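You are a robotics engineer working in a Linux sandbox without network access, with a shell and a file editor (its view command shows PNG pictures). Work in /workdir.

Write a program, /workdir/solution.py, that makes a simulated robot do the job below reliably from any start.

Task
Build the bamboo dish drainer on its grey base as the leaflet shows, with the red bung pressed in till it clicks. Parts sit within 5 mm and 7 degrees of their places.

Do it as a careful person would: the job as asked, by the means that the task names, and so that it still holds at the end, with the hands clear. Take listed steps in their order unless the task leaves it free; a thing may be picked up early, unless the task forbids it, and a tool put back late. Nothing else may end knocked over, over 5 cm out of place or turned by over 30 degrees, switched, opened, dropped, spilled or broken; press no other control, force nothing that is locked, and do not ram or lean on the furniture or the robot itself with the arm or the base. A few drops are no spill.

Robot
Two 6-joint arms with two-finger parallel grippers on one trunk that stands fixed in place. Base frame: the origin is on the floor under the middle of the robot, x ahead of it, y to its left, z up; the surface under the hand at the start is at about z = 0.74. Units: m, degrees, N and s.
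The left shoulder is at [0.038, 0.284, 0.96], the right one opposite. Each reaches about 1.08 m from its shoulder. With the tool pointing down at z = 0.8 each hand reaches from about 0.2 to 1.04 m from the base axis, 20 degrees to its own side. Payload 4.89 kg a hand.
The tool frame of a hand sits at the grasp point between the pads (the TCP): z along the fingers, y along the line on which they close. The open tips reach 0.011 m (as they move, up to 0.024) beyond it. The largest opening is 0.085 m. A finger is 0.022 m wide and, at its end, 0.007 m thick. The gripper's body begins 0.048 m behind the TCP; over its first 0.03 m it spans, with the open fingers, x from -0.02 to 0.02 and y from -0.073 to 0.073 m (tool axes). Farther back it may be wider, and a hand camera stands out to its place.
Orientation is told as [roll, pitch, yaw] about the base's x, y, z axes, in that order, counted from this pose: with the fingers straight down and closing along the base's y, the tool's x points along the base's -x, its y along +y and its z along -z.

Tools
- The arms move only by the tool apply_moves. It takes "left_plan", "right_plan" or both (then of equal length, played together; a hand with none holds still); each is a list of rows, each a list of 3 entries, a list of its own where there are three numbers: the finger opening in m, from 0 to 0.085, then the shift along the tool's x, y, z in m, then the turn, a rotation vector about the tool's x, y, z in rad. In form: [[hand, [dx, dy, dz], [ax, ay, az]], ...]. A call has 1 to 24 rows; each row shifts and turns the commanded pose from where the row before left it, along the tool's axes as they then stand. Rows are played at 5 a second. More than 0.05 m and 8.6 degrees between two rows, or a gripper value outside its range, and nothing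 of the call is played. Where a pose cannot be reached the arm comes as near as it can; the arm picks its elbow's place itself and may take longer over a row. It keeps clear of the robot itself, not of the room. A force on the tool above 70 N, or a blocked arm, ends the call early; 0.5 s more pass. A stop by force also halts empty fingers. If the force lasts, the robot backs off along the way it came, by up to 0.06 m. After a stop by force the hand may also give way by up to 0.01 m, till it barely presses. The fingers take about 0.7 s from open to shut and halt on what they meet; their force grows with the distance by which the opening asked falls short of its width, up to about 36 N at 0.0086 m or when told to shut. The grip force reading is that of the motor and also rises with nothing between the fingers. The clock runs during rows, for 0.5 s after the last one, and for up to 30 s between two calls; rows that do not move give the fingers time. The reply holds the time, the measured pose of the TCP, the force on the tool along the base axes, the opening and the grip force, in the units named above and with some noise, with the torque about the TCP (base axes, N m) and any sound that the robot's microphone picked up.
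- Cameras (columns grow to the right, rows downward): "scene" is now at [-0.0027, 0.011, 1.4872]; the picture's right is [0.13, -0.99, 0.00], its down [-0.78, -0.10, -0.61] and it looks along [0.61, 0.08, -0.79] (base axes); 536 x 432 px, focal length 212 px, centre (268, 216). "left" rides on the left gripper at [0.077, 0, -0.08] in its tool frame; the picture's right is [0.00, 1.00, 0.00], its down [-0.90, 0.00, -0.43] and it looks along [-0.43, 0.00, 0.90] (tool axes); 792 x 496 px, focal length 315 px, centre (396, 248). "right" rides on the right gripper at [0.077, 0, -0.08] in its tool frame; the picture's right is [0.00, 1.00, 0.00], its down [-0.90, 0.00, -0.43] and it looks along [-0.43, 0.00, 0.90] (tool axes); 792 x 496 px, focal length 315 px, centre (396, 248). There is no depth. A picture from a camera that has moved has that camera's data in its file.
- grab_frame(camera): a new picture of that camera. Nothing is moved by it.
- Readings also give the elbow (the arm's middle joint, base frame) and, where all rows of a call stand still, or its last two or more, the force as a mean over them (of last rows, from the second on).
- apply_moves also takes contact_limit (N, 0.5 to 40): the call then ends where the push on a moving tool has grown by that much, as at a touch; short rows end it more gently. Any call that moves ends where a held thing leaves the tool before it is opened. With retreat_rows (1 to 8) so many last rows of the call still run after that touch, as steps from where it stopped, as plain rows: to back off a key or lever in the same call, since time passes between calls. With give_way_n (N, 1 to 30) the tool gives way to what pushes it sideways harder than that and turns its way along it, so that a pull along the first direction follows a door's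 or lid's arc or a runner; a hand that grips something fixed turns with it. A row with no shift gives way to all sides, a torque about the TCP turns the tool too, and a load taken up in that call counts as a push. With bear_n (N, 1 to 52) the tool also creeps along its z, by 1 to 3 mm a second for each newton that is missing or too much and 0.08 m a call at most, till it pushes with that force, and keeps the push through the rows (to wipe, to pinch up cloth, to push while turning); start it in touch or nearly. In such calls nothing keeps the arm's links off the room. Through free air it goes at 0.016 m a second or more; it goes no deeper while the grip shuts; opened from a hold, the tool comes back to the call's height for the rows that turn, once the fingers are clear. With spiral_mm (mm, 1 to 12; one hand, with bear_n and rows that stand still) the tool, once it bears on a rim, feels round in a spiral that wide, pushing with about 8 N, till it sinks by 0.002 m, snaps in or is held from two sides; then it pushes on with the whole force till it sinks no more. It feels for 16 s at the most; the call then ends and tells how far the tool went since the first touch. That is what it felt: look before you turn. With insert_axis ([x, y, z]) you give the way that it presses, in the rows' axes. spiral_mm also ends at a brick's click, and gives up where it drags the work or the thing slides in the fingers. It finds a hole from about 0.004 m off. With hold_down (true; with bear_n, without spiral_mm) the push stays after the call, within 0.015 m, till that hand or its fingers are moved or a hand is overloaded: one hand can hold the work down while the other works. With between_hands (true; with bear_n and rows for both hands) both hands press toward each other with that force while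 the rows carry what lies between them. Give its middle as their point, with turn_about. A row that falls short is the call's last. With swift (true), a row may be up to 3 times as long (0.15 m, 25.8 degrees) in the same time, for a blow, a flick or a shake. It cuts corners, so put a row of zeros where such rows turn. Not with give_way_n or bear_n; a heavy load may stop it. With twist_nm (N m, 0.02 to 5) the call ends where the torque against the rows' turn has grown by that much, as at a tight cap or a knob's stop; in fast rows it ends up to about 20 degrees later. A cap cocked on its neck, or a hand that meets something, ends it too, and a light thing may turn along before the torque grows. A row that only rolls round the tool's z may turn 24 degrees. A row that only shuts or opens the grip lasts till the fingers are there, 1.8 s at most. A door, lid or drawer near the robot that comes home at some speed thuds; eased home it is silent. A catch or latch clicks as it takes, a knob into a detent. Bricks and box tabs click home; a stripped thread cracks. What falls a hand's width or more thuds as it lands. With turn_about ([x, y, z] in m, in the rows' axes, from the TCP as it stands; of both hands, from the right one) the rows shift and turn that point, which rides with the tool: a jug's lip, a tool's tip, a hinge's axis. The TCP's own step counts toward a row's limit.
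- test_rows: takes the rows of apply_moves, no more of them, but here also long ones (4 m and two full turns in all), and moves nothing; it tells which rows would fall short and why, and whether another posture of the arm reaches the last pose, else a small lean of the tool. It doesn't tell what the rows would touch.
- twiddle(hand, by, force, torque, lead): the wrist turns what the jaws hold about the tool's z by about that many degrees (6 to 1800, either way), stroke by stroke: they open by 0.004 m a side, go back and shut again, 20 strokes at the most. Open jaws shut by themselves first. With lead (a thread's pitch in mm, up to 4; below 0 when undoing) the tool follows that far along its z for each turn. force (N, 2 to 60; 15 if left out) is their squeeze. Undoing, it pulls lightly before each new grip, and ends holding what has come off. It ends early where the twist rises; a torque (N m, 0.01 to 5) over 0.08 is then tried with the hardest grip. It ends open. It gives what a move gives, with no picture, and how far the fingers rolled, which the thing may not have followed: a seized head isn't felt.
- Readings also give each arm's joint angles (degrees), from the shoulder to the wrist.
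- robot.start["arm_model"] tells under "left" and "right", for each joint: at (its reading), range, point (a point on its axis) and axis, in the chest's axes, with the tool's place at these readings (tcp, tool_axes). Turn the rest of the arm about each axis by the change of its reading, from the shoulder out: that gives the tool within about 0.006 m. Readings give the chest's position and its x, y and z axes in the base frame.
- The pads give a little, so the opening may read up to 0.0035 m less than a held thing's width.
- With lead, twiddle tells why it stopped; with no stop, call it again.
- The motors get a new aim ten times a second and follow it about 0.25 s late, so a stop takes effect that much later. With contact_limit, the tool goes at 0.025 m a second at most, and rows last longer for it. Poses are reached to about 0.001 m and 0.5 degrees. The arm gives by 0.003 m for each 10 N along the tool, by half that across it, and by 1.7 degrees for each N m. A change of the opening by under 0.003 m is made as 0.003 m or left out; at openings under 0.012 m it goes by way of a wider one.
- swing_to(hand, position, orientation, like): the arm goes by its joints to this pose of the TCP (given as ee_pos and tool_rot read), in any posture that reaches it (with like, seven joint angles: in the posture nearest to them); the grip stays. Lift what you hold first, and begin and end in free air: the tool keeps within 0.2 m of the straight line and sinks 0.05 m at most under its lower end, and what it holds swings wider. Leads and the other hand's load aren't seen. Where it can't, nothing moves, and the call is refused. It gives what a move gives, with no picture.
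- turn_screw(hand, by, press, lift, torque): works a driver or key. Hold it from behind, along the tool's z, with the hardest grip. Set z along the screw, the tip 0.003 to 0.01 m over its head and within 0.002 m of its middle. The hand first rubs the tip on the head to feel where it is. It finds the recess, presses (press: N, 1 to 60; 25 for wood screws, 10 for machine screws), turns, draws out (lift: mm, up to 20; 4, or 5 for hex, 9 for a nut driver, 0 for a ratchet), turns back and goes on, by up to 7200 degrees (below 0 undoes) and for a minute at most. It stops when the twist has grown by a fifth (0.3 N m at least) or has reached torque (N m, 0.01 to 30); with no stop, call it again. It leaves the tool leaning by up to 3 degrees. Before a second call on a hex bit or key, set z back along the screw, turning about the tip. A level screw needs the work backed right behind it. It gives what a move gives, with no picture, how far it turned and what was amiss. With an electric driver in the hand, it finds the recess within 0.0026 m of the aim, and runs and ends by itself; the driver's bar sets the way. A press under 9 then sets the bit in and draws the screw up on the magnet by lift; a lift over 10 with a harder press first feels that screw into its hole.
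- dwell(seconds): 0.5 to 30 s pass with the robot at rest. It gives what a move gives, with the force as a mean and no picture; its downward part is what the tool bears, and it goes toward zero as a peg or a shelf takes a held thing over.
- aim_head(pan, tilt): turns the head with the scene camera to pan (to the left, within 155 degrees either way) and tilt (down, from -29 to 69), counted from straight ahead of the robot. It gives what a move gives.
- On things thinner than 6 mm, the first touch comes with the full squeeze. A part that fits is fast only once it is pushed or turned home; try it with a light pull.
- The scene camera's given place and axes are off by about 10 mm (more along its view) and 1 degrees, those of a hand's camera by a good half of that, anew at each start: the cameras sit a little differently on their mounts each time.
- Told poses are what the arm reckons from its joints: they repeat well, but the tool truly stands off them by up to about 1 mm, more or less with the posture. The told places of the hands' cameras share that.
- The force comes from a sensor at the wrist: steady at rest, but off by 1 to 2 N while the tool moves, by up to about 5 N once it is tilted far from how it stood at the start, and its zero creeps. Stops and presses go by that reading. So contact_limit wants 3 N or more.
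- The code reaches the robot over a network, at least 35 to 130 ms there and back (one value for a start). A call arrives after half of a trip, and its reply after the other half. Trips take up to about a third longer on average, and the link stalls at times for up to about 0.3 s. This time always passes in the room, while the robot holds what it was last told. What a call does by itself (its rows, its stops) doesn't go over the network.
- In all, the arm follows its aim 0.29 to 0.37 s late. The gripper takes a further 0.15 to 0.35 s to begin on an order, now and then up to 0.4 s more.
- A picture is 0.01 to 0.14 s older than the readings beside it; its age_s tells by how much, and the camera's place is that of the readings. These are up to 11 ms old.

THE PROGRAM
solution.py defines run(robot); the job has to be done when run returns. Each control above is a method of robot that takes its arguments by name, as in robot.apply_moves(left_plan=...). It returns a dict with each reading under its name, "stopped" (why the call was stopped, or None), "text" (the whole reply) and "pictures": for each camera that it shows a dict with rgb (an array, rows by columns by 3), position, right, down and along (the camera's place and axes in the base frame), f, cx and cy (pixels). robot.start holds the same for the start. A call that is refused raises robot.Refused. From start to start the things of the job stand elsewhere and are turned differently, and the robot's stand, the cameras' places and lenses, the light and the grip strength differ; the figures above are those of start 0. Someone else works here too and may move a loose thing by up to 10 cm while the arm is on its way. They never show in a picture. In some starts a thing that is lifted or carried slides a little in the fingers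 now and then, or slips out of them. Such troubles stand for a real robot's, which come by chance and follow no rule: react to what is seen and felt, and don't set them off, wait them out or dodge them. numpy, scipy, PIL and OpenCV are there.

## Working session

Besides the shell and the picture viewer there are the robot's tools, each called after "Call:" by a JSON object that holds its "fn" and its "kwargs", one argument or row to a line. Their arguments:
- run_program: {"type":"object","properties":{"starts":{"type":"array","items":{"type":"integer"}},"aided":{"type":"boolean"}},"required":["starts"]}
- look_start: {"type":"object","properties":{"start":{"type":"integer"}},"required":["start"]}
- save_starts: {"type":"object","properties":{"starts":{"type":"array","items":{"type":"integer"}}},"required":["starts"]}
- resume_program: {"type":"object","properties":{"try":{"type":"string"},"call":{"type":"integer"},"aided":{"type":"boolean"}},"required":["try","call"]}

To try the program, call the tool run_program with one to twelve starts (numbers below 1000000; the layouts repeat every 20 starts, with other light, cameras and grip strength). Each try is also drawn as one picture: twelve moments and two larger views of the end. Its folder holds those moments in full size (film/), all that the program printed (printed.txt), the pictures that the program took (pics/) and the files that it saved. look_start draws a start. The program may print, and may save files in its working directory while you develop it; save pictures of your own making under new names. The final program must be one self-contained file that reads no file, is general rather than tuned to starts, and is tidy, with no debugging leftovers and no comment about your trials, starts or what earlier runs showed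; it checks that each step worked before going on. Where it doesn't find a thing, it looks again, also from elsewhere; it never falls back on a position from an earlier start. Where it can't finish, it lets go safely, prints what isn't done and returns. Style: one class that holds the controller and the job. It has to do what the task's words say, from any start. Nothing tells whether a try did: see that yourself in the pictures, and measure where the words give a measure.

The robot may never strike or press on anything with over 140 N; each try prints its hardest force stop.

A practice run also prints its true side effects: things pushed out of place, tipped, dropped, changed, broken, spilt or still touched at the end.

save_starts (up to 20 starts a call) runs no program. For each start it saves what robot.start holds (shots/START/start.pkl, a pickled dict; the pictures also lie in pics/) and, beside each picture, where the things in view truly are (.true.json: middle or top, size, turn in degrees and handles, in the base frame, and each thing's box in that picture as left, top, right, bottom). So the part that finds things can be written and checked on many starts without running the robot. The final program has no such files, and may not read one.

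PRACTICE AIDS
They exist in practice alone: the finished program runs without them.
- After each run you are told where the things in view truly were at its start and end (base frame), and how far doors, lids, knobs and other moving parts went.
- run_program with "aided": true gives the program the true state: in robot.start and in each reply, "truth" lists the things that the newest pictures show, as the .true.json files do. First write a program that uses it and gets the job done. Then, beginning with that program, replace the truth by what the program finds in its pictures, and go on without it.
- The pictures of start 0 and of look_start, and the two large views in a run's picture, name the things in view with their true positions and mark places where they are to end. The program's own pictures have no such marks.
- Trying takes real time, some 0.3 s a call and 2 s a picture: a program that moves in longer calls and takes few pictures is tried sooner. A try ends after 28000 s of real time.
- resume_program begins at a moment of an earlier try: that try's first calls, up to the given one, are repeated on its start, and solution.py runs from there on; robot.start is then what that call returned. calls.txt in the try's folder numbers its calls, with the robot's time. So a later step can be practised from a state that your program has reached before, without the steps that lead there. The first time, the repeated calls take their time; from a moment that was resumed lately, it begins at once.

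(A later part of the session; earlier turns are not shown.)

```bash
cd /workdir; cat src/a_core.py src/b_things.py src/c_hand.py
```

```text
"""Builds the bamboo dish drainer: bung, feet, rails, pegs, posts and cup, in the leaflet's order.

The hand cameras are calibrated on the tray and on their own fingers. Parts are found by colour,
fitted edge by edge to models, gripped where a height map leaves room, and set in by touch.
Shapes are given in mm; all else is in m and rad. Poses are 4 x 4 matrices.
"""
import contextlib
import functools
import itertools
from types import SimpleNamespace

import cv2
import numpy as np
from scipy.spatial import cKDTree
from scipy.spatial.transform import Rotation

MM = 1e-3
DEG = np.pi / 180
EX, EY, EZ = np.eye(3)
CORNERS = np.array(list(itertools.product((-1.0, 1.0), repeat=3)))
HANDS = ("left", "right")
TOOL_DOWN = np.diag([-1.0, 1.0, -1.0])
FULL_OPEN = 0.085
BENCH_HEIGHT = 0.74
AMPLE_ROOM = 0.02
RANDOM = np.random.default_rng(0)


# ---------------------------------------------------------------- geometry

def unit(v):
    return v / (np.linalg.norm(v, axis=-1, keepdims=True) + 1e-12)


def dot(a, b):
    return np.einsum("...i,...i", a, b)


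def turn(vector):
    return Rotation.from_rotvec(vector).as_matrix()


def turn_vector(rot):
    return Rotation.from_matrix(rot).as_rotvec()


def turn_between(a, b):
    """The least turn that takes the unit vector a to b."""
    axis = np.cross(a, b)
    sine = np.linalg.norm(axis)
    if sine < 1e-9:
        axis = np.cross(a, EX if abs(a[0]) < 0.9 else EY)
    return turn(unit(axis) * np.arctan2(sine, a @ b))


def angle_between(a, b):
    return np.arccos(np.clip(dot(a, b), -1, 1))


def wrap(angle):
    return (angle + np.pi) % (2 * np.pi) - np.pi


def make_pose(rot=np.eye(3), pos=(0, 0, 0)):
    """One pose, or a stack of them from stacked turns and positions."""
    pose = np.zeros(np.broadcast_shapes(np.shape(rot)[:-2], np.shape(pos)[:-1]) + (4, 4))
    pose[..., :3, :3], pose[..., :3, 3], pose[..., 3, 3] = rot, pos, 1
    return pose


invert = np.linalg.inv


def carry_points(pose, points):
    offset = pose[:3, 3] if pose.ndim == 2 else pose[:, None, :3, 3]
    return np.asarray(points) @ pose[..., :3, :3].swapaxes(-1, -2) + offset


def shifted(pose, offset):
    return make_pose(pose[..., :3, :3], pose[..., :3, 3] + offset)


def nudged(pose, offset):
    """The pose, shifted and turned in place along and about the outer axes."""
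    return make_pose(turn(offset[..., 3:]) @ pose[:3, :3], pose[:3, 3] + offset[..., :3])


def twist_pose(twist):
    return make_pose(turn(twist[3:]), twist[:3])


def pose_offset(pose, origin):
    return np.r_[pose[:3, 3] - origin[:3, 3], turn_vector(pose[:3, :3] @ origin[:3, :3].T)]


def heading(pose):
    return np.arctan2(pose[1, 0], pose[0, 0])


def midpoints(half, spacing):
    count = max(1, round(2 * half / spacing))
    return ((np.arange(count) + 0.5) / count * 2 - 1) * half


def box(x, y, z, adds=True):
    """A box over the ranges x, y and z, added to a shape or cut from it."""
    low, high = np.array([x, y, z], float).T * MM
    return SimpleNamespace(adds=adds, is_round=False, centre=(low + high) / 2, half=abs(high - low) / 2)


def cylinder(diameter, z, at=(0, 0), adds=True, top=None):
    """An upright cylinder over the range z, or a cone that narrows to the diameter top."""
    r = diameter / 2
    solid = box((at[0] - r, at[0] + r), (at[1] - r, at[1] + r), z, adds)
    slope = (diameter - (top or diameter)) / 2 / (z[1] - z[0])
    solid.is_round, solid.radius = True, lambda height: r * MM - slope * (height + solid.half[2])
    return solid


class Shape:
    """A solid of boxes and cylinders, with the points of its edges and of its skin."""

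    def __init__(self, name, colour, solids, spacing, rolls=(0,), holds=(), cap=np.inf):
        """It can rest turned about its x axis by each of rolls (degrees), the first being upright.

        Each of holds is a roll and a yaw that face the hand, the point to grip, the width there and a cost.
        Above the height cap it is white.
        """
        self.name, self.colour, self.solids, self.spacing, self.holds = name, colour, solids, spacing * MM, holds
        self.cap = cap * MM
        self.rests = [turn(roll * DEG * EX) for roll in rolls]
        self.is_round = solids[0].is_round
        self.twins = make_pose(turn(np.outer(np.arange(0, 360, 15 if self.is_round else 180) * DEG, EZ)))
        if len(solids) == 1 and self.is_round:
            self.twins = np.vstack([self.twins, self.twins @ make_pose(turn(np.pi * EX))])
        self.bounds = [(solid.centre, solid.half) for solid in solids if solid.adds]
        self.low = np.min([centre - half for centre, half in self.bounds], 0)
        self.high = np.max([centre + half for centre, half in self.bounds], 0)
        self.edges = self._find_edges()
        self._skins = {}

    def contains(self, points, grow=0.0):
        inside = np.zeros(points.shape[:-1], bool)
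        for solid in self.solids:
            x, y, z = np.moveaxis(points - solid.centre, -1, 0)
            more = grow if solid.adds else -grow
            if solid.is_round:
                within = x ** 2 + y ** 2 < (solid.radius(z) + more) ** 2
            else:
                within = (abs(x) < solid.half[0] + more) & (abs(y) < solid.half[1] + more)
            within &= abs(z) < solid.half[2] + more
            inside = inside | within if solid.adds else inside & ~within
        return inside

    def _find_edges(self):
        """Edge points, the ways into the two faces that meet there, and whether it is a ridge."""
        found = []
        for solid in self.solids:
            centre, half = solid.centre, solid.half
            if solid.is_round:
                angles = midpoints(np.pi, min(self.spacing / half[0], 0.2))
                radial = np.outer(np.cos(angles), EX) + np.outer(np.sin(angles), EY)
                for z in (-half[2], half[2]):
                    found.append((centre + radial * solid.radius(z) + z * EZ, radial, EZ, not solid.adds))
                continue
            for k, s, t in itertools.product(range(3), (-1, 1), (-1, 1)):
                along, a, b = np.roll(np.eye(3), -k, axis=0)
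                steps = midpoints(half[k], self.spacing)
                found.append((centre + (s * a + t * b) * half + np.outer(steps, along), a, b, False))
        points = np.vstack([f[0] for f in found])
        a, b = (np.vstack([np.broadcast_to(f[k], f[0].shape) for f in found]) for k in (1, 2))
        bore = np.concatenate([np.full(len(f[0]), f[3]) for f in found])
        signs = np.array([(1, 1), (1, -1), (-1, 1), (-1, -1)])
        filled = np.stack([self.contains(points + 0.1 * MM * (s * a + t * b)) for s, t in signs], 1)
        ridge = filled.sum(1) == 1
        keep = ridge | ((filled.sum(1) == 3) & ~(bore & (self.colour == "wood")))
        odd = signs[np.where(ridge, filled.argmax(1), filled.argmin(1))]
        return points[keep], (a * odd[:, :1])[keep], (b * odd[:, 1:])[keep], ridge[keep], bore[keep]

    def skin(self, spacing):
        """Points all over the surface."""
        if spacing not in self._skins:
            found = []
            for solid in self.solids:
                grids = [np.linspace(-h, h, int(2 * h / spacing) + 2) for h in solid.half]
                for k in (2,) if solid.is_round else range(3):
                    axes = [g[[0, -1]] if i == k else g for i, g in enumerate(grids)]
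                    found.append(solid.centre + np.stack(np.meshgrid(*axes), -1).reshape(-1, 3))
                if solid.is_round:
                    angle, z = np.meshgrid(midpoints(np.pi, min(spacing / solid.half[0], 0.8)), grids[2])
                    wall = np.stack([np.cos(angle) * solid.radius(z), np.sin(angle) * solid.radius(z), z], -1)
                    found.append(solid.centre + wall.reshape(-1, 3))
            points = np.vstack(found)
            around = self.contains(points[:, None] + 1e-5 * CORNERS)
            self._skins[spacing] = points[around.any(1) & ~around.all(1)]
        return self._skins[spacing]

    def boxes(self, pose):
        return [(pose @ make_pose(pos=centre), half) for centre, half in self.bounds]

    def aligned(self, target, pose):
        """The target pose, turned within the shape's symmetry to be as like the other pose as can be."""
        twins = target @ self.twins
        nearest = twins[np.einsum("nij,ij->n", twins[:, :3, :3], pose[:3, :3]).argmax()]
        if not self.is_round:
            return nearest
        return make_pose(turn_between(pose[:3, 2], nearest[:3, 2]) @ pose[:3, :3], nearest[:3, 3])

    def probes(self, rest):
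        """Points inside it and just beside it when it rests so, and the height of its origin then."""
        points = self.skin(0.004) @ rest.T
        low, high = points.min(0), points.max(0)
        margin = 0.008 + 0.04 * (high - low).min(where=(True, True, False), initial=1)
        cloud = RANDOM.uniform(low - margin * (EX + EY), high + margin * (EX + EY), (6000, 3)) @ rest
        near = [np.any([(abs(cloud - centre) < half + grow).all(1) for centre, half in self.bounds], 0)
                for grow in (-MM, 0.4 * margin, margin)]
        white = cloud[:, 2] > self.cap
        return cloud[near[0] & ~white][:60], cloud[near[2] & (white | ~near[1])][:80], -low[2]

    def outline(self, eye, up):
        """The edges seen from eye: points, directions, the side with more of a cue, and that cue.

        The cue is 0 for none, 1 for brightness and 2 for a warm colour. Level faces are taken to
        be brighter than upright ones.
        """
        points, a, b, ridge, bore = self.edges
        sight = unit(eye - points)
        outward = np.where(ridge, -1.0, 1.0)[:, None]
        normal_a, normal_b = outward * b, outward * a
        sees_a, sees_b = dot(normal_a, sight) > 0.02, dot(normal_b, sight) > 0.02
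        crease = (dot(normal_a, sight) > 0.15) & (dot(normal_b, sight) > 0.15)
        contour = ridge & (sees_a != sees_b)
        lit_a, lit_b = normal_a @ up, normal_b @ up
        inward = np.where(sees_a[:, None], a, b)
        side = np.where(crease[:, None], np.where((lit_a > lit_b)[:, None], a, b), inward)
        cue = np.where(crease, abs(lit_a - lit_b) > 0.5, 0)
        if self.colour in ("red", "wood"):
            cue = np.where(contour, np.where(bore, 1, 2), cue * (self.colour == "wood"))
        elif self.colour == "grey":
            upright = np.where(sees_a, lit_a, lit_b) < 0.5
            side = np.where((contour & upright)[:, None], -side, side)
            contour &= upright | (bore & (dot(a, sight) > 0))
            cue = np.where(contour, 1, cue)
        else:
            cue = 0 * cue
        keep = crease | contour
        found = [(points[keep], np.cross(a, b)[keep], side[keep], cue[keep])]
        for solid in self.solids:
            x, y, z = eye - solid.centre
            if not (solid.adds and solid.is_round) or np.hypot(x, y) < 1.5 * abs(solid.radius(z)):
                continue
            heights = midpoints(solid.half[2], self.spacing)[:, None]
            for sign in (-1, 1):
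                angle = np.arctan2(y, x) + sign * np.arccos(solid.radius(z) / np.hypot(x, y))
                radial = np.array([np.cos(angle), np.sin(angle), 0])
                line = solid.centre + radial * solid.radius(heights) + heights * EZ
                line = line[self.contains(line - 0.1 * MM * radial) & ~self.contains(line + 0.1 * MM * radial)]
                ones = np.ones((len(line), 1))
                cue = {"grey": 1, "steel": 0}.get(self.colour, 2)
                found.append((line, ones * EZ, ones * radial * (1 if cue == 1 else -1), np.full(len(line), cue)))
        points, along, side, cue = (np.concatenate(column) for column in zip(*found))
        steps = 0.8 * MM * 1.35 ** np.arange(17)
        rays = points[:, None] + unit(eye - points)[:, None] * steps[:, None]
        seen = ~self.contains(rays, -0.1 * MM).any(1) & (points[:, 2] < self.cap + 8 * MM)
        return points[seen], along[seen], side[seen], np.where(points[:, 2] < self.cap, cue, 0)[seen]


# ---------------------------------------------------------------- the things on the bench

FOOT_YS, RAIL_XS, RAIL_Y = (140, -70), (42, -42), 35
HOLES = (80, 48, 16, -16, -48, -80)
RING, SOCKET = (29.8, -130.7), (-49.9, -132.8)


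def bar_holds(width, height, offsets):
    """Grips just under each long face of a bar, at these distances from its middle."""
    faces = ((0, (0, height / 2 - 4), width), (180, (0, 4 - height / 2), width),
             (90, (4 - width / 2, 0), height), (-90, (width / 2 - 4, 0), height))
    return [(roll, 0, (x, *point), across, abs(x) / 25) for roll, point, across in faces for x in offsets]


def round_holds(*spots):
    """Grips across the axis of a round shape, each at a height, with the width there and a cost."""
    return [(0, 0, (0, 0, z), width, cost) for z, width, cost in spots]


TRAY = Shape("base", "grey", [
    box((-90.5, 90.5), (-174, 174), (0, 15.5)), box((-85, 85), (-170, 170), (6, 15.5), False),
    *(box((s * 59.2, s * 76.7), (y + t * 10, y + t * 13.2), (6, 14))
      for y in FOOT_YS for s in (-1, 1) for t in (-1, 1)),
    cylinder(63.6, (6, 15.4), RING), cylinder(57.6, (6, 15.4), RING, False),
    cylinder(25.4, (6, 14.5), SOCKET), cylinder(18.5, (6, 14.5), SOCKET, False)], 2.5)
MAT = Shape("mat", "green", [box((-137, 137), (-114.5, 114.5), (0, 7.5))], 4)
RACK = Shape("rack", "green", [
    box((-137, 137), (-114.5, 114.5), (0, 7.5)),
    *(box((x - 13, x + 13), (-94.5, 94.5), (7.5, 23.5)) for x in (10, 58, 106))], 4)
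BUNG = Shape("bung", "red", [
    cylinder(16.4, (-8, 0)), cylinder(25.7, (0, 3.2)), cylinder(13.4, (3.2, 16.9)),
    cylinder(13.4, (16.9, 18.2), top=11.1)], 1.2, (0, 65, 113, 180), round_holds((10.5, 13.6, 0), (1.5, 25.7, 3)))
FOOT = Shape("foot", "wood", [
    box((-83.7, 83.7), (-8.9, 8.9), (-12, 12)),
    *(box((x - 10.5, x + 10.5), (-8.9, 8.9), (2, 12), False) for x in RAIL_XS)], 2,
    (0, 90, 180), bar_holds(18, 24, (0, -18, 18)) + [(0, 90, (0, y, 8.5), 63, 3) for y in (-5, 0, 5)])
RAIL = Shape("rail", "wood", [
    box((-124.6, 124.6), (-10, 10), (-13, 13)),
    *(box((y - RAIL_Y - 9.5, y - RAIL_Y + 9.5), (-10, 10), (-13, -4), False) for y in FOOT_YS),
    *(cylinder(12.8, (-3, 13), (x, 0), False) for x in HOLES)], 2,
    (0, 90, 180), bar_holds(20, 26, (0, -32, 32, -75, 75)))
PEG = Shape("peg", "wood", [cylinder(11.9, (-49.8, 49.8))], 2.5,
            (0, 90), round_holds((38, 12, 0), (22, 12, 1), (0, 12, 2)))
POST = Shape("post", "wood", [cylinder(11.9, (-74.5, 50.5)), cylinder(17, (50.5, 74.5))], 2.5,
             (0, 89), round_holds((63, 17, 0), (28, 12, 1), (-10, 12, 2)), cap=50)
CUP = Shape("cup", "steel", [cylinder(55.5, (-47.5, 47.5)), cylinder(53.5, (-45.5, 47.5), adds=False)], 2.5,
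            (0, 90), round_holds((36, 55.5, 0), (10, 55.5, 1), (-36, 55.5, 3)))
STOCK = {TRAY: 1, RACK: 1, MAT: 1, RAIL: 2, FOOT: 2, POST: 2, PEG: 10, CUP: 1, BUNG: 1}
FLAT = {TRAY: 6 * MM, RACK: 8.5 * MM, MAT: 8 * MM}
JOINTS = {RAIL: (FOOT, np.outer(RAIL_XS, EX) * MM), PEG: (RAIL, np.outer(HOLES, EX) * MM)}
JOINTS[POST] = JOINTS[PEG]


def freedom(shape):
    """How readily a resting shape shifts and turns, along and about x, y and z."""
    tilt = 0.01 if shape in FLAT else 4 if shape.is_round else 1
    return np.array([1, 1, min(tilt, 1), tilt, tilt, 1])


def make_place(name, shape, pos, depth, yaw=0):
    """Where a part belongs in the tray's frame, and how deep it sinks in there."""
    return SimpleNamespace(name=name, shape=shape, depth=depth * MM,
                           pose=make_pose(turn(yaw * DEG * EZ), np.multiply(pos, MM)))


SIDES = tuple(zip(("far", "near"), RAIL_XS))
PLACES = [
    make_place("bung", BUNG, (*SOCKET, 14.5), 8),
    *(make_place(f"foot {k + 1}", FOOT, (0, y, 18), 9.5) for k, y in enumerate(FOOT_YS)),
    *(make_place(f"{side} rail", RAIL, (x, RAIL_Y, 23), 11, 90) for side, x in SIDES),
    *(make_place(f"{side} peg {k + 1}", PEG, (x, RAIL_Y + y, 69.8), 16)
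      for side, x in SIDES for k, y in enumerate(HOLES[:-1])),
    *(make_place(f"{side} post", POST, (x, RAIL_Y + HOLES[-1], 94.5), 16) for side, x in SIDES),
    make_place("cup", CUP, (*RING, 53.5), 9.5)]

# The work keeps to this stretch of the bench (tray's frame); the leaflet, a wall and other things stand around it.
AREA_X, AREA_Y = (-0.235, 0.17), (-0.6, 0.6)
ARM_LIMIT = 0.549
FENCE = np.vstack([
    [(AREA_X[1] + 0.3 * z, y, z) for y in np.arange(-0.32, 0.3, 0.01) for z in np.arange(0, 0.29, 0.01)],
    [(x, y * 1.025, z) for x in np.arange(-0.3, 0.4, 0.015) for y, top in zip(AREA_Y, (0.3, 0.5))
     for z in np.arange(0, top, 0.015)]])


# ---------------------------------------------------------------- hands and arms

class PadShape:
    """The edges of the two finger pads that stand out in the picture of their own camera."""

    def __init__(self, gap):
        tip, found = tip_reach(gap), []
        for sign in (-1, 1):
            inner, grey, outer = (sign * (gap / 2 + d * MM) for d in (0, 1.38, 6.53))
            near, top = 11 * MM, tip - 37.5 * MM
            for start, end, bright, count in (
                    ((-near, inner, top + 2 * MM), (-near, inner, tip - 5 * MM), -sign * EY, 24),
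                    ((-7 * MM, inner, tip), (7 * MM, inner, tip), EZ, 16),
                    ((near, grey, top + 2 * MM), (near, grey, tip - 6 * MM), sign * EY, 24),
                    ((near, outer, top + 4 * MM), (near, outer, tip - 12 * MM), -sign * EY, 18),
                    ((near, grey + sign * MM, top), (near, outer - sign * MM, top), EZ, 8)):
                line = np.linspace(start, end, count)
                ones = np.ones((count, 1))
                found.append((line, ones * unit(line[1] - line[0]), ones * bright, np.ones(count, int)))
        self.lines = tuple(np.concatenate(column) for column in zip(*found))

    def outline(self, eye, up):
        return self.lines


def tip_reach(gap):
    """How far the finger tips reach beyond the TCP at this opening."""
    return np.sqrt(0.0575 ** 2 - (gap / 2 - 0.0057) ** 2) - 0.033


def hand_boxes(gap):
    """The gripper with its camera as (pose, half size) boxes in the tool frame."""
    tip, half = tip_reach(gap) / MM, gap / 2 / MM
    swing = np.arcsin((half - 5.7) / 57.5) - np.arcsin(37 / 57.5)
    elbow = np.array([30.6, -83.7]) + turn(-swing * EZ)[:2, :2] @ (32.5, -6.0)
    boxes = []

    def add(x, y, z):
        solid = box(x, y, z)
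        boxes.append((make_pose(pos=solid.centre), solid.half))

    def link(start, end, width, thickness, sign):
        start, end = (np.array([0, sign * p[0], p[1]]) * MM for p in (start, end))
        size = np.array([width, thickness, np.linalg.norm(end - start) / MM + thickness]) * MM / 2
        way = end - start
        boxes.append((make_pose(turn(np.arctan2(-way[1], way[2]) * EX), (start + end) / 2), size))

    for sign in (-1, 1):
        add((-11, 11), sign * np.array([half, half + 7.5]), (tip - 37.5, tip))
        add((-8, 8), sign * np.array([half + 7.5, half + 13.2]), (tip - 42, tip - 6.5))
        knuckle, heel = (half + 7.5, tip - 44), (half + 25.5, tip - 51)
        link(knuckle, (13.2, -80), 39, 12, sign)
        link(knuckle, heel, 27, 11, sign)
        link(heel, elbow, 28, 12, sign)
        link(elbow, (30.6, -83.7), 14, 14, sign)
    add((-16, 16), (-27, 27), (-75, -48))
    add((-20, 20), (-42, 42), (-100, -70))
    for a, b in ((38, 16), (29, 29), (16, 38)):
        add((-a, a), (-b, b), (-200, -97))
    add((-57, -30), (-18, 18), (-132, -83))
    add((36, 68), (-8, 8), (-130, -102))
    add((61, 99), (-18, 18), (-121, -82))
    return boxes


class Hull:
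    """Boxes in the tool frame, for telling how much room there is around them."""

    def __init__(self, boxes):
        self.poses, self.halves = np.array([b[0] for b in boxes]), np.array([b[1] for b in boxes])
        self.corners = np.vstack([carry_points(pose, CORNERS * half) for pose, half in boxes])
        self.low, self.high = self.corners.min(0) - AMPLE_ROOM, self.corners.max(0) + AMPLE_ROOM

    def room(self, tool, points):
        local = carry_points(invert(tool), points)
        local = local[((local > self.low) & (local < self.high)).all(1)]
        beyond = abs((local - self.poses[:, None, :3, 3]) @ self.poses[:, :3, :3]) - self.halves[:, None]
        return np.sqrt(np.square(np.maximum(beyond, 0)).sum(2).min(initial=AMPLE_ROOM ** 2))


@functools.lru_cache(maxsize=None)
def hand_hull(gap):
    return Hull(hand_boxes(gap))


def arm_posture(hand, tools):
    """For tool poses: the arm's span, bearing and wrist roll, whether it is possible, and balls that cover it."""
    side = 1 if hand == "left" else -1
    shoulder = np.array([0.06, 0.42 * side, 0.96])
    x, z = tools[..., :3, 0], tools[..., :3, 2]
    wrist = tools[..., :3, 3] - 0.2422 * z
    dx, dy, _ = np.moveaxis(wrist - shoulder, -1, 0)
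    bearing = np.arctan2(dy, dx) + side * np.arcsin(np.minimum(0.134 / np.hypot(dx, dy), 1))
    across = np.stack([-np.sin(bearing), np.cos(bearing), 0 * bearing], -1)
    outward = unit(np.cross(z, across))
    bend = wrist - 0.1 * outward
    hinge = bend + 0.127 * side * across
    span = np.linalg.norm(hinge - shoulder, axis=-1)
    roll = np.arctan2(dot(np.cross(outward, x), z), -dot(outward, x))
    fold = np.arccos(np.clip((span ** 2 + 0.392 ** 2 - 0.425 ** 2) / (2 * 0.392 * span), -1, 1))[..., None]
    back = unit(shoulder - hinge)
    forearm = np.cos(fold) * back + np.sin(fold) * np.cross(across, back)
    balls = np.stack([wrist, bend, *(hinge + length * forearm for length in (0, 0.08, 0.16, 0.392))], -2)
    possible = (span > 0.2) & (span < 0.805) & (abs(roll) < 168 * DEG) & (abs(dot(z, across)) < 0.93)
    return SimpleNamespace(span=span, bearing=bearing, roll=roll, possible=possible, balls=balls)


def sweep(hand, start, end):
    """Poses from start to end that lean and roll evenly, the way round that the wrist can go."""
    leans, yaws = [], []
    for tool in (start, end):
        lean = turn_between(-EZ, tool[:3, 2])
        posture = arm_posture(hand, tool)
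        near = posture.bearing + posture.roll
        leans.append(turn_vector(lean))
        yaws.append(near + wrap(heading(lean.T @ tool[:3, :3] @ TOOL_DOWN) - near))
    way = end[:3, 3] - start[:3, 3]
    count = max(np.linalg.norm(way) / 0.04, (np.linalg.norm(leans[1] - leans[0]) + abs(yaws[1] - yaws[0])) / 0.13)
    shares = np.linspace(0, 1, int(count) + 2)[:, None]
    rots = turn(leans[0] + shares * (leans[1] - leans[0])) @ turn((yaws[0] + shares * (yaws[1] - yaws[0])) * EZ)
    return make_pose(rots @ TOOL_DOWN, start[:3, 3] + shares * way)


def way_out(tool):
    """The most upward direction in which the fingers slide along what is between them."""
    return unit(EZ - tool[:3, 1] * tool[2, 1])


@functools.lru_cache(maxsize=None)
def grips(shape):
    """The ways to grip a shape: the tool's pose in its frame, the width, and how awkward it is.

    A firm grip is one to set the part in with.
    """
    pad_spots = [(0, 11, 0), (0, 6, 0.7), (0, 3.5, 2)]
    pad_spots += [(s * aside, *rest) for aside, *rest in ((5, 6, 1), (3.5, 4, 1.8), (7.6, 3.4, 2.5)) for s in (-1, 1)]
    found = []
    for roll, yaw, point, width, cost in shape.holds:
        pitches = range(-165, 181, 15) if shape.is_round or yaw else (0, -20, 20, -35, 35)
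        for pitch, (aside, bite, poor) in itertools.product(pitches, pad_spots):
            rot = turn(yaw * DEG * EZ) @ turn(roll * DEG * EX) @ TOOL_DOWN @ turn(pitch * DEG * EY)
            pos = np.multiply(point, MM) + rot @ (aside * MM, 0, bite * MM - tip_reach(width * MM))
            firm = cost < 3 and poor < 2.5 and abs(pitch) <= (30 if shape is BUNG else 60)
            found.append(SimpleNamespace(tool=make_pose(rot, pos), width=width * MM, firm=firm,
                                         cost=cost + poor + min(max(pitch, 0) / 15, 2)))
    hulls = [hand_hull(round(grip.width + 0.002, 4)) for grip in found]
    return [grip for grip, hull in zip(found, hulls) if hull.room(grip.tool, shape.skin(0.002)) > 0.6 * MM]
```

```bash
cd /workdir; cat src/d_sight.py
```

```text
# ---------------------------------------------------------------- pictures

def camera_pose(picture):
    axes = np.transpose([picture[key] for key in ("right", "down", "along")])
    return make_pose(Rotation.from_matrix(axes).as_matrix(), picture["position"])


def disc(size):
    return cv2.getStructuringElement(cv2.MORPH_ELLIPSE, (size, size))


def hidden(eye, points, boxes, margin=1.2 * MM):
    """Which points lie behind one of the (pose, half size) boxes."""
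    if not boxes or not len(points):
        return np.zeros(len(points), bool)
    poses, half = np.array([b[0] for b in boxes]), np.array([b[1] for b in boxes]) + margin
    start = np.einsum("mji,mj->mi", poses[:, :3, :3], eye - poses[:, :3, 3])
    outside = (abs(start) > half).any(1)
    rays = (points - eye) @ poses[outside, :3, :3] + 1e-12
    near, far = ((s * half - start)[outside, None] / rays for s in (-1, 1))
    enter, leave = np.minimum(near, far).max(2), np.maximum(near, far).min(2)
    return ((enter < leave) & (enter < 1) & (enter > 0)).any(0)


class View:
    """A picture, with the pose and the opening of the hand that took it."""

    def __init__(self, picture, mount, hand=None, tool=np.eye(4), gap=FULL_OPEN):
        self.rgb = cv2.GaussianBlur(picture["rgb"].astype(np.float32), (0, 0), 0.6)
        self.focal, self.centre = picture["f"], np.array([picture["cx"], picture["cy"]]) - 0.5
        self.mount, self.hand, self.tool, self.gap = mount, hand, tool, gap
        self.hand_boxes = [(tool @ pose, half) for pose, half in hand_boxes(gap)] if hand else []

    @property
    def camera(self):
        return self.tool @ self.mount

    def project(self, points):
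        local = carry_points(invert(self.camera), points)
        return local[..., :2] / np.maximum(local[..., 2:], 1e-3) * self.focal + self.centre

    def within(self, pixels, margin=0):
        size = np.array(self.rgb.shape[1::-1]) - 1
        return ((pixels >= margin) & (pixels <= size - margin)).all(-1)

    def sample(self, image, poses, points):
        """For each pose, the values of a picture-sized image where the points show; zero outside it."""
        relative = (invert(self.camera) @ poses).astype(np.float32)
        x, y, z = (relative[:, k, :3] @ np.float32(points).T + relative[:, k, 3:] for k in range(3))
        scale = np.float32(self.focal) / np.maximum(z, 1e-3)
        column, row = np.float32(self.centre)
        return cv2.remap(image, x * scale + column, y * scale + row, cv2.INTER_LINEAR)

    def over_area(self, bench):
        """Which pixels look onto the working stretch of the bench."""
        camera = invert(bench) @ self.camera
        pixels = np.dstack(np.meshgrid(*map(np.arange, self.rgb.shape[1::-1])))
        rays = (pixels - self.centre) / self.focal @ camera[:3, :2].T + camera[:3, 2]
        spots = camera[:2, 3] + rays[..., :2] * camera[2, 3] / np.maximum(-rays[..., 2:], 1e-6)
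        low, high = np.transpose([AREA_X, AREA_Y])
        return ((spots > low) & (spots < high)).all(2)

    def colours(self, middle, bench):
        """For each colour an image of votes from -1 to 1, judged against the white bench around middle."""
        grid = np.mgrid[-0.2:0.2:30j, -0.25:0.25:40j, 0:0:1j].reshape(3, -1).T + (*middle[:2], BENCH_HEIGHT)
        top = self.sample(self.rgb, np.eye(4)[None], grid)[0][self.within(self.project(grid))]
        white = np.median(top[top.min(1) >= np.percentile(top.min(1), 65)], 0) if len(top) else 200
        logs = np.log(self.rgb / white + 0.04)
        red, blue, level = logs[..., 0] - logs[..., 1], logs[..., 2] - logs[..., 1], logs.mean(2)
        green, warm = (red < -0.13) & (blue < -0.04), (red - blue > 0.35) & (red > 0.04)
        dotted = cv2.morphologyEx(level, cv2.MORPH_BLACKHAT, disc(7)) > 0.08
        steel = (~green & ~warm & (dotted | (level < -0.6) | (level > 0.2))).astype(np.uint8)
        inside = self.over_area(bench)
        steel = cv2.morphologyEx(cv2.morphologyEx(steel, cv2.MORPH_CLOSE, disc(13)), cv2.MORPH_OPEN, disc(7)) * inside
        for contour in cv2.findContours(steel, cv2.RETR_EXTERNAL, cv2.CHAIN_APPROX_SIMPLE)[0]:
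            if max(cv2.boundingRect(contour)[2:]) < 160:
                cv2.fillConvexPoly(steel, cv2.convexHull(contour), 1)
        grey = ~green & (cv2.blur(blue - red, (3, 3)) - 0.15 * level > 0.065)
        votes = {"green": 2.0 * green + warm - 1, "grey": 2.0 * grey + (warm & ~grey) - 1, "steel": 2.0 * steel - 1,
                 "red": 2.0 * (red > 0.65) - 1, "wood": 2.0 * (warm & (red <= 0.65)) - 1}
        return {colour: image * inside if colour in ("wood", "steel") else image for colour, image in votes.items()}

    def masked(self, votes, boxes):
        """The votes with none where the hand or one of the boxes shows."""
        image = votes.astype(np.float32)
        for pose, half in self.hand_boxes + boxes:
            corners = carry_points(pose, CORNERS * (half + MM))
            if carry_points(invert(self.camera), corners)[:, 2].min() > 0.01:
                cv2.fillConvexPoly(image, cv2.convexHull(self.project(corners).round().astype(np.int32)), 0)
        return image

    def slopes(self):
        """How brightness and warmth change along the rows and down the columns."""
        rgb = cv2.GaussianBlur(self.rgb, (0, 0), 1.0)
        level, warmth = rgb.mean(2), rgb[..., 0] - rgb[..., 1:].mean(2)
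        scale = cv2.blur(level, (9, 9)) + 40
        return np.dstack([np.gradient(image, axis=axis) / scale for image in (level, warmth) for axis in (1, 0)])

    def find_edges(self, pixels, normals, cue, reach):
        """Looks along each normal for an edge: how far off it lies, and how strong it is."""
        offsets = np.arange(-2 * round(2 * reach + 2), 2 * round(2 * reach + 2) + 1) / 2
        along = normals[:, None, ::-1] * (1, -1)
        grid = (pixels[:, None] + normals[:, None] * offsets[:, None]).astype(np.float32)
        profile = sum(cv2.remap(self.rgb, grid + np.float32(s * along), None, cv2.INTER_LINEAR,
                                borderMode=cv2.BORDER_REPLICATE) for s in (-1, 0, 1)) / 3
        level = profile.mean(2)
        warmth = profile[..., 0] - profile[..., 1:].mean(2)
        scale = level.mean(1, keepdims=True) + 40
        change = np.linalg.norm(profile[:, 2:] - profile[:, :-2], axis=2) / np.sqrt(3) / scale
        brighter, warmer = ((v[:, 2:] - v[:, :-2]) / scale for v in (level, warmth))
        strength = edge_strength(cue[:, None], change, brighter, warmer)
        peak = (strength[:, 1:-1] >= strength[:, :-2]) & (strength[:, 1:-1] > strength[:, 2:])
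        merit = np.sqrt(np.maximum(strength[:, 1:-1], 0)) * peak * np.exp(-0.5 * (offsets[2:-2] / reach) ** 2)
        rows, best = np.arange(len(pixels)), merit.argmax(1)
        before, top, after = (strength[rows, best + k] for k in range(3))
        offset = offsets[best + 2] + np.clip(0.25 * (before - after) / (before - 2 * top + after - 1e-9), -0.3, 0.3)
        return offset, np.where(merit[rows, best] > 0, top, 0)


def edge_strength(cue, change, brighter, warmer):
    return np.where(cue == 2, 0.5 * change + warmer, np.where(cue == 1, brighter, change))


class Sighting:
    """The edges of one shape in one view; the shape's pose is given in the frame of carrier."""

    def __init__(self, shape, pose, view, boxes=(), carrier=np.eye(4)):
        self.view, self.carrier = view, carrier
        place = carrier @ pose
        points, along, side, cue = shape.outline(carry_points(invert(place), view.camera[:3, 3]), place[2, :3])
        world = carry_points(place, points)
        pixels = view.project(world)
        way = view.project(carry_points(place, points + 0.1 * MM * along)) - pixels
        normals = unit(way)[:, ::-1] * (1, -1)
        toward = view.project(carry_points(place, points + 0.1 * MM * side)) - pixels
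        normals *= np.where(dot(normals, toward) < 0, -1, 1)[:, None]
        keep = view.within(pixels, 6) & ~hidden(view.camera[:3, 3], world, boxes)
        self.points, self.normals, self.cue = points[keep], normals[keep], cue[keep]

    def match(self, poses):
        """For each of many poses, the sum of how well the picture shows an edge at some of the points."""
        some = slice(None, None, len(self.points) // 200 + 1)
        if not len(self.points):
            return np.zeros(len(poses))
        slopes = self.view.sample(self.view.slopes, self.carrier @ poses, self.points[some])
        x, y = np.float32(self.normals[some]).T
        brighter, warmer = (slopes[..., k] * x + slopes[..., k + 1] * y for k in (0, 2))
        strength = edge_strength(self.cue[some], np.sqrt(brighter ** 2 + 0.25 * warmer ** 2), brighter, warmer)
        return np.tanh(strength / 0.05).sum(1) * some.step

    def measure(self, pose, reach):
        """Per edge point: its miss in pixels, a weight, and the miss's slopes by shape and camera twist."""
        if not len(self.points):
            return np.zeros(0), np.zeros(0), np.zeros((0, 6)), np.zeros((0, 6))
        relative = invert(self.view.camera) @ self.carrier @ pose
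        local = carry_points(relative, self.points)
        flat = local[:, :2] / local[:, 2:]
        miss, strength = self.view.find_edges(flat * self.view.focal + self.view.centre, self.normals, self.cue, reach)
        slope = np.c_[self.normals, -dot(self.normals, flat)] * self.view.focal / local[:, 2:]
        own = slope @ relative[:3, :3]
        weight = np.clip((strength - 0.008) / 0.04, 0, 1)
        return miss, weight, np.c_[own, np.cross(self.points, own)], -np.c_[slope, np.cross(local, slope)]


def robust(miss, weight, reach):
    """Weights of edge points; neighbours share their errors, so each counts for little."""
    return 0.5 * weight / (1 + (miss / (0.4 * reach)) ** 2)


def fit_pose(shape, pose, looks, spread, expected=None):
    """Moves a shape onto its edges in the looks, each (view, boxes that may hide it, carrier).

    spread tells how far it may be from the expected pose, along and about the carrier's axes.
    Returns the pose, the number of edge points, the share of them that were met, and a proof from both.
    """
    expected = pose if expected is None else expected
    stiffness = np.diag(1 / np.square(spread))
    for step, reach in enumerate((4, 3, 2, 1.5, 1.5)):
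        if step in (0, 2):
            sightings = [Sighting(shape, pose, *look) for look in looks]
        miss, weight, slopes, _ = (np.concatenate(c) for c in zip(*(s.measure(pose, reach) for s in sightings)))
        axes = np.kron(np.eye(2), pose[:3, :3])
        weighted = slopes.T * robust(miss, weight, reach)
        twist = np.linalg.solve(weighted @ slopes + axes.T @ stiffness @ axes,
                                weighted @ miss - axes.T @ stiffness @ pose_offset(pose, expected))
        pose = pose @ twist_pose(twist)
    met = (abs(miss - slopes @ twist) < 1.0) * np.minimum(2 * weight, 1)
    return SimpleNamespace(pose=pose, share=met.sum() / max(len(met), 1), count=len(met), proof=(met - 0.6).sum())


def climb(score, pose, spread, count):
    """Tries random poses ever closer around the best so far; returns that pose and its score."""
    for shrink in (1, 0.5, 0.25, 0.1):
        twists = RANDOM.normal(size=(count if shrink == 1 else count // 4, 6)) * spread * shrink
        twists[0] = 0
        poses = nudged(pose, twists)
        scores = score(poses)
        pose = poses[scores.argmax()]
    return pose, scores.max()


def seek_pose(shape, pose, looks, spread, count=2000):
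    """Like fit_pose, for a shape that may be many pixels off."""
    sightings = [Sighting(shape, pose, *look) for look in looks]
    start = climb(lambda poses: sum(s.match(poses) for s in sightings), pose, spread, count)[0]
    return max((fit_pose(shape, p, looks, spread, pose) for p in (pose, start)), key=lambda fit: fit.share)


def guess_poses(shape, ballots, region, count):
    """The likeliest resting poses of a shape over the points region, from (view, votes) pairs."""

    def likeness(poses, points):
        votes = np.array([view.sample(image, poses, points) for view, image in ballots])
        seen = abs(votes).sum(0)
        return (np.maximum(1.5 * votes.sum(0) - 0.5 * seen, -seen) / np.maximum(seen, min(2, len(ballots)))).mean(1)

    guesses = []
    for rest in shape.rests:
        inner, outer, height = shape.probes(rest)

        def score(poses):
            return likeness(poses, inner) - 0.5 * likeness(poses, outer)

        centres = region + height * EZ
        core = inner @ rest.T
        core[:, :2] *= 0.8 * min(core[:, :2].std(0)) / max(core[:, :2].std(0))
        merit = likeness(make_pose(pos=centres), core[:20])
        centres = centres[np.argsort(-merit)[:min(700, (merit > 0.2).sum())]]
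        yaws = [0.0] if shape.is_round and abs(rest[2, 2]) > 0.99 else np.arange(0, np.pi, 10 * DEG)
        if not len(centres):
            continue
        poses = make_pose(turn(np.outer(yaws, EZ))[:, None] @ rest, centres).reshape(-1, 4, 4)
        scores = score(poses)
        for _ in range(count):
            if scores.max() < 0.3:
                break
            best = poses[scores.argmax()]
            guesses.append(climb(score, best, freedom(shape) * (4, 4, 2, 10, 10, 70) * MM, 600))
            alike = abs(poses[:, :3, :3] - best[:3, :3]).max((1, 2)) < 0.4
            apart = abs((poses[:, :3, 3] - best[:3, 3]) @ best[:3, :3]) / (0.4 * (shape.high - shape.low) + 0.004)
            scores[alike & (apart.max(1) < 1)] = -np.inf
    return sorted(guesses, key=lambda guess: -guess[1])


def calibrate(views, tray):
    """Tunes the views' camera mounts in place, on the finger pads and the tray; returns the tray's pose."""
    mounts = {view.hand: view.mount for view in views}
    columns = {hand: slice(6 + 6 * k, 12 + 6 * k) for k, hand in enumerate(mounts)}
    spread = np.r_[0.02, 0.02, 0.003, 0.001, 0.001, 0.1, np.tile([0.005] * 3 + [0.01] * 3, len(mounts))]
    moved = np.zeros(len(spread))
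    for reach in (6, 5, 4, 3, 2, 1.5, 1.5, 1.2):
        normal, pull = np.diag(spread ** -2), -moved * spread ** -2
        for view in views:
            for shape, pose, look in ((TRAY, tray, (view, view.hand_boxes)),
                                      (PadShape(view.gap), np.eye(4), (view, (), view.tool))):
                miss, weight, by_shape, by_camera = Sighting(shape, pose, *look).measure(pose, reach)
                slopes = np.zeros((len(miss), len(spread)))
                slopes[:, :6], slopes[:, columns[view.hand]] = by_shape * (shape is TRAY), by_camera
                weighted = slopes.T * robust(miss, weight, reach)
                normal, pull = normal + weighted @ slopes, pull + weighted @ miss
        step = np.linalg.solve(normal, pull)
        moved, tray = moved + step, tray @ twist_pose(step[:6])
        for hand, mount in mounts.items():
            mount[:] = mount @ twist_pose(step[columns[hand]])
    return tray
```

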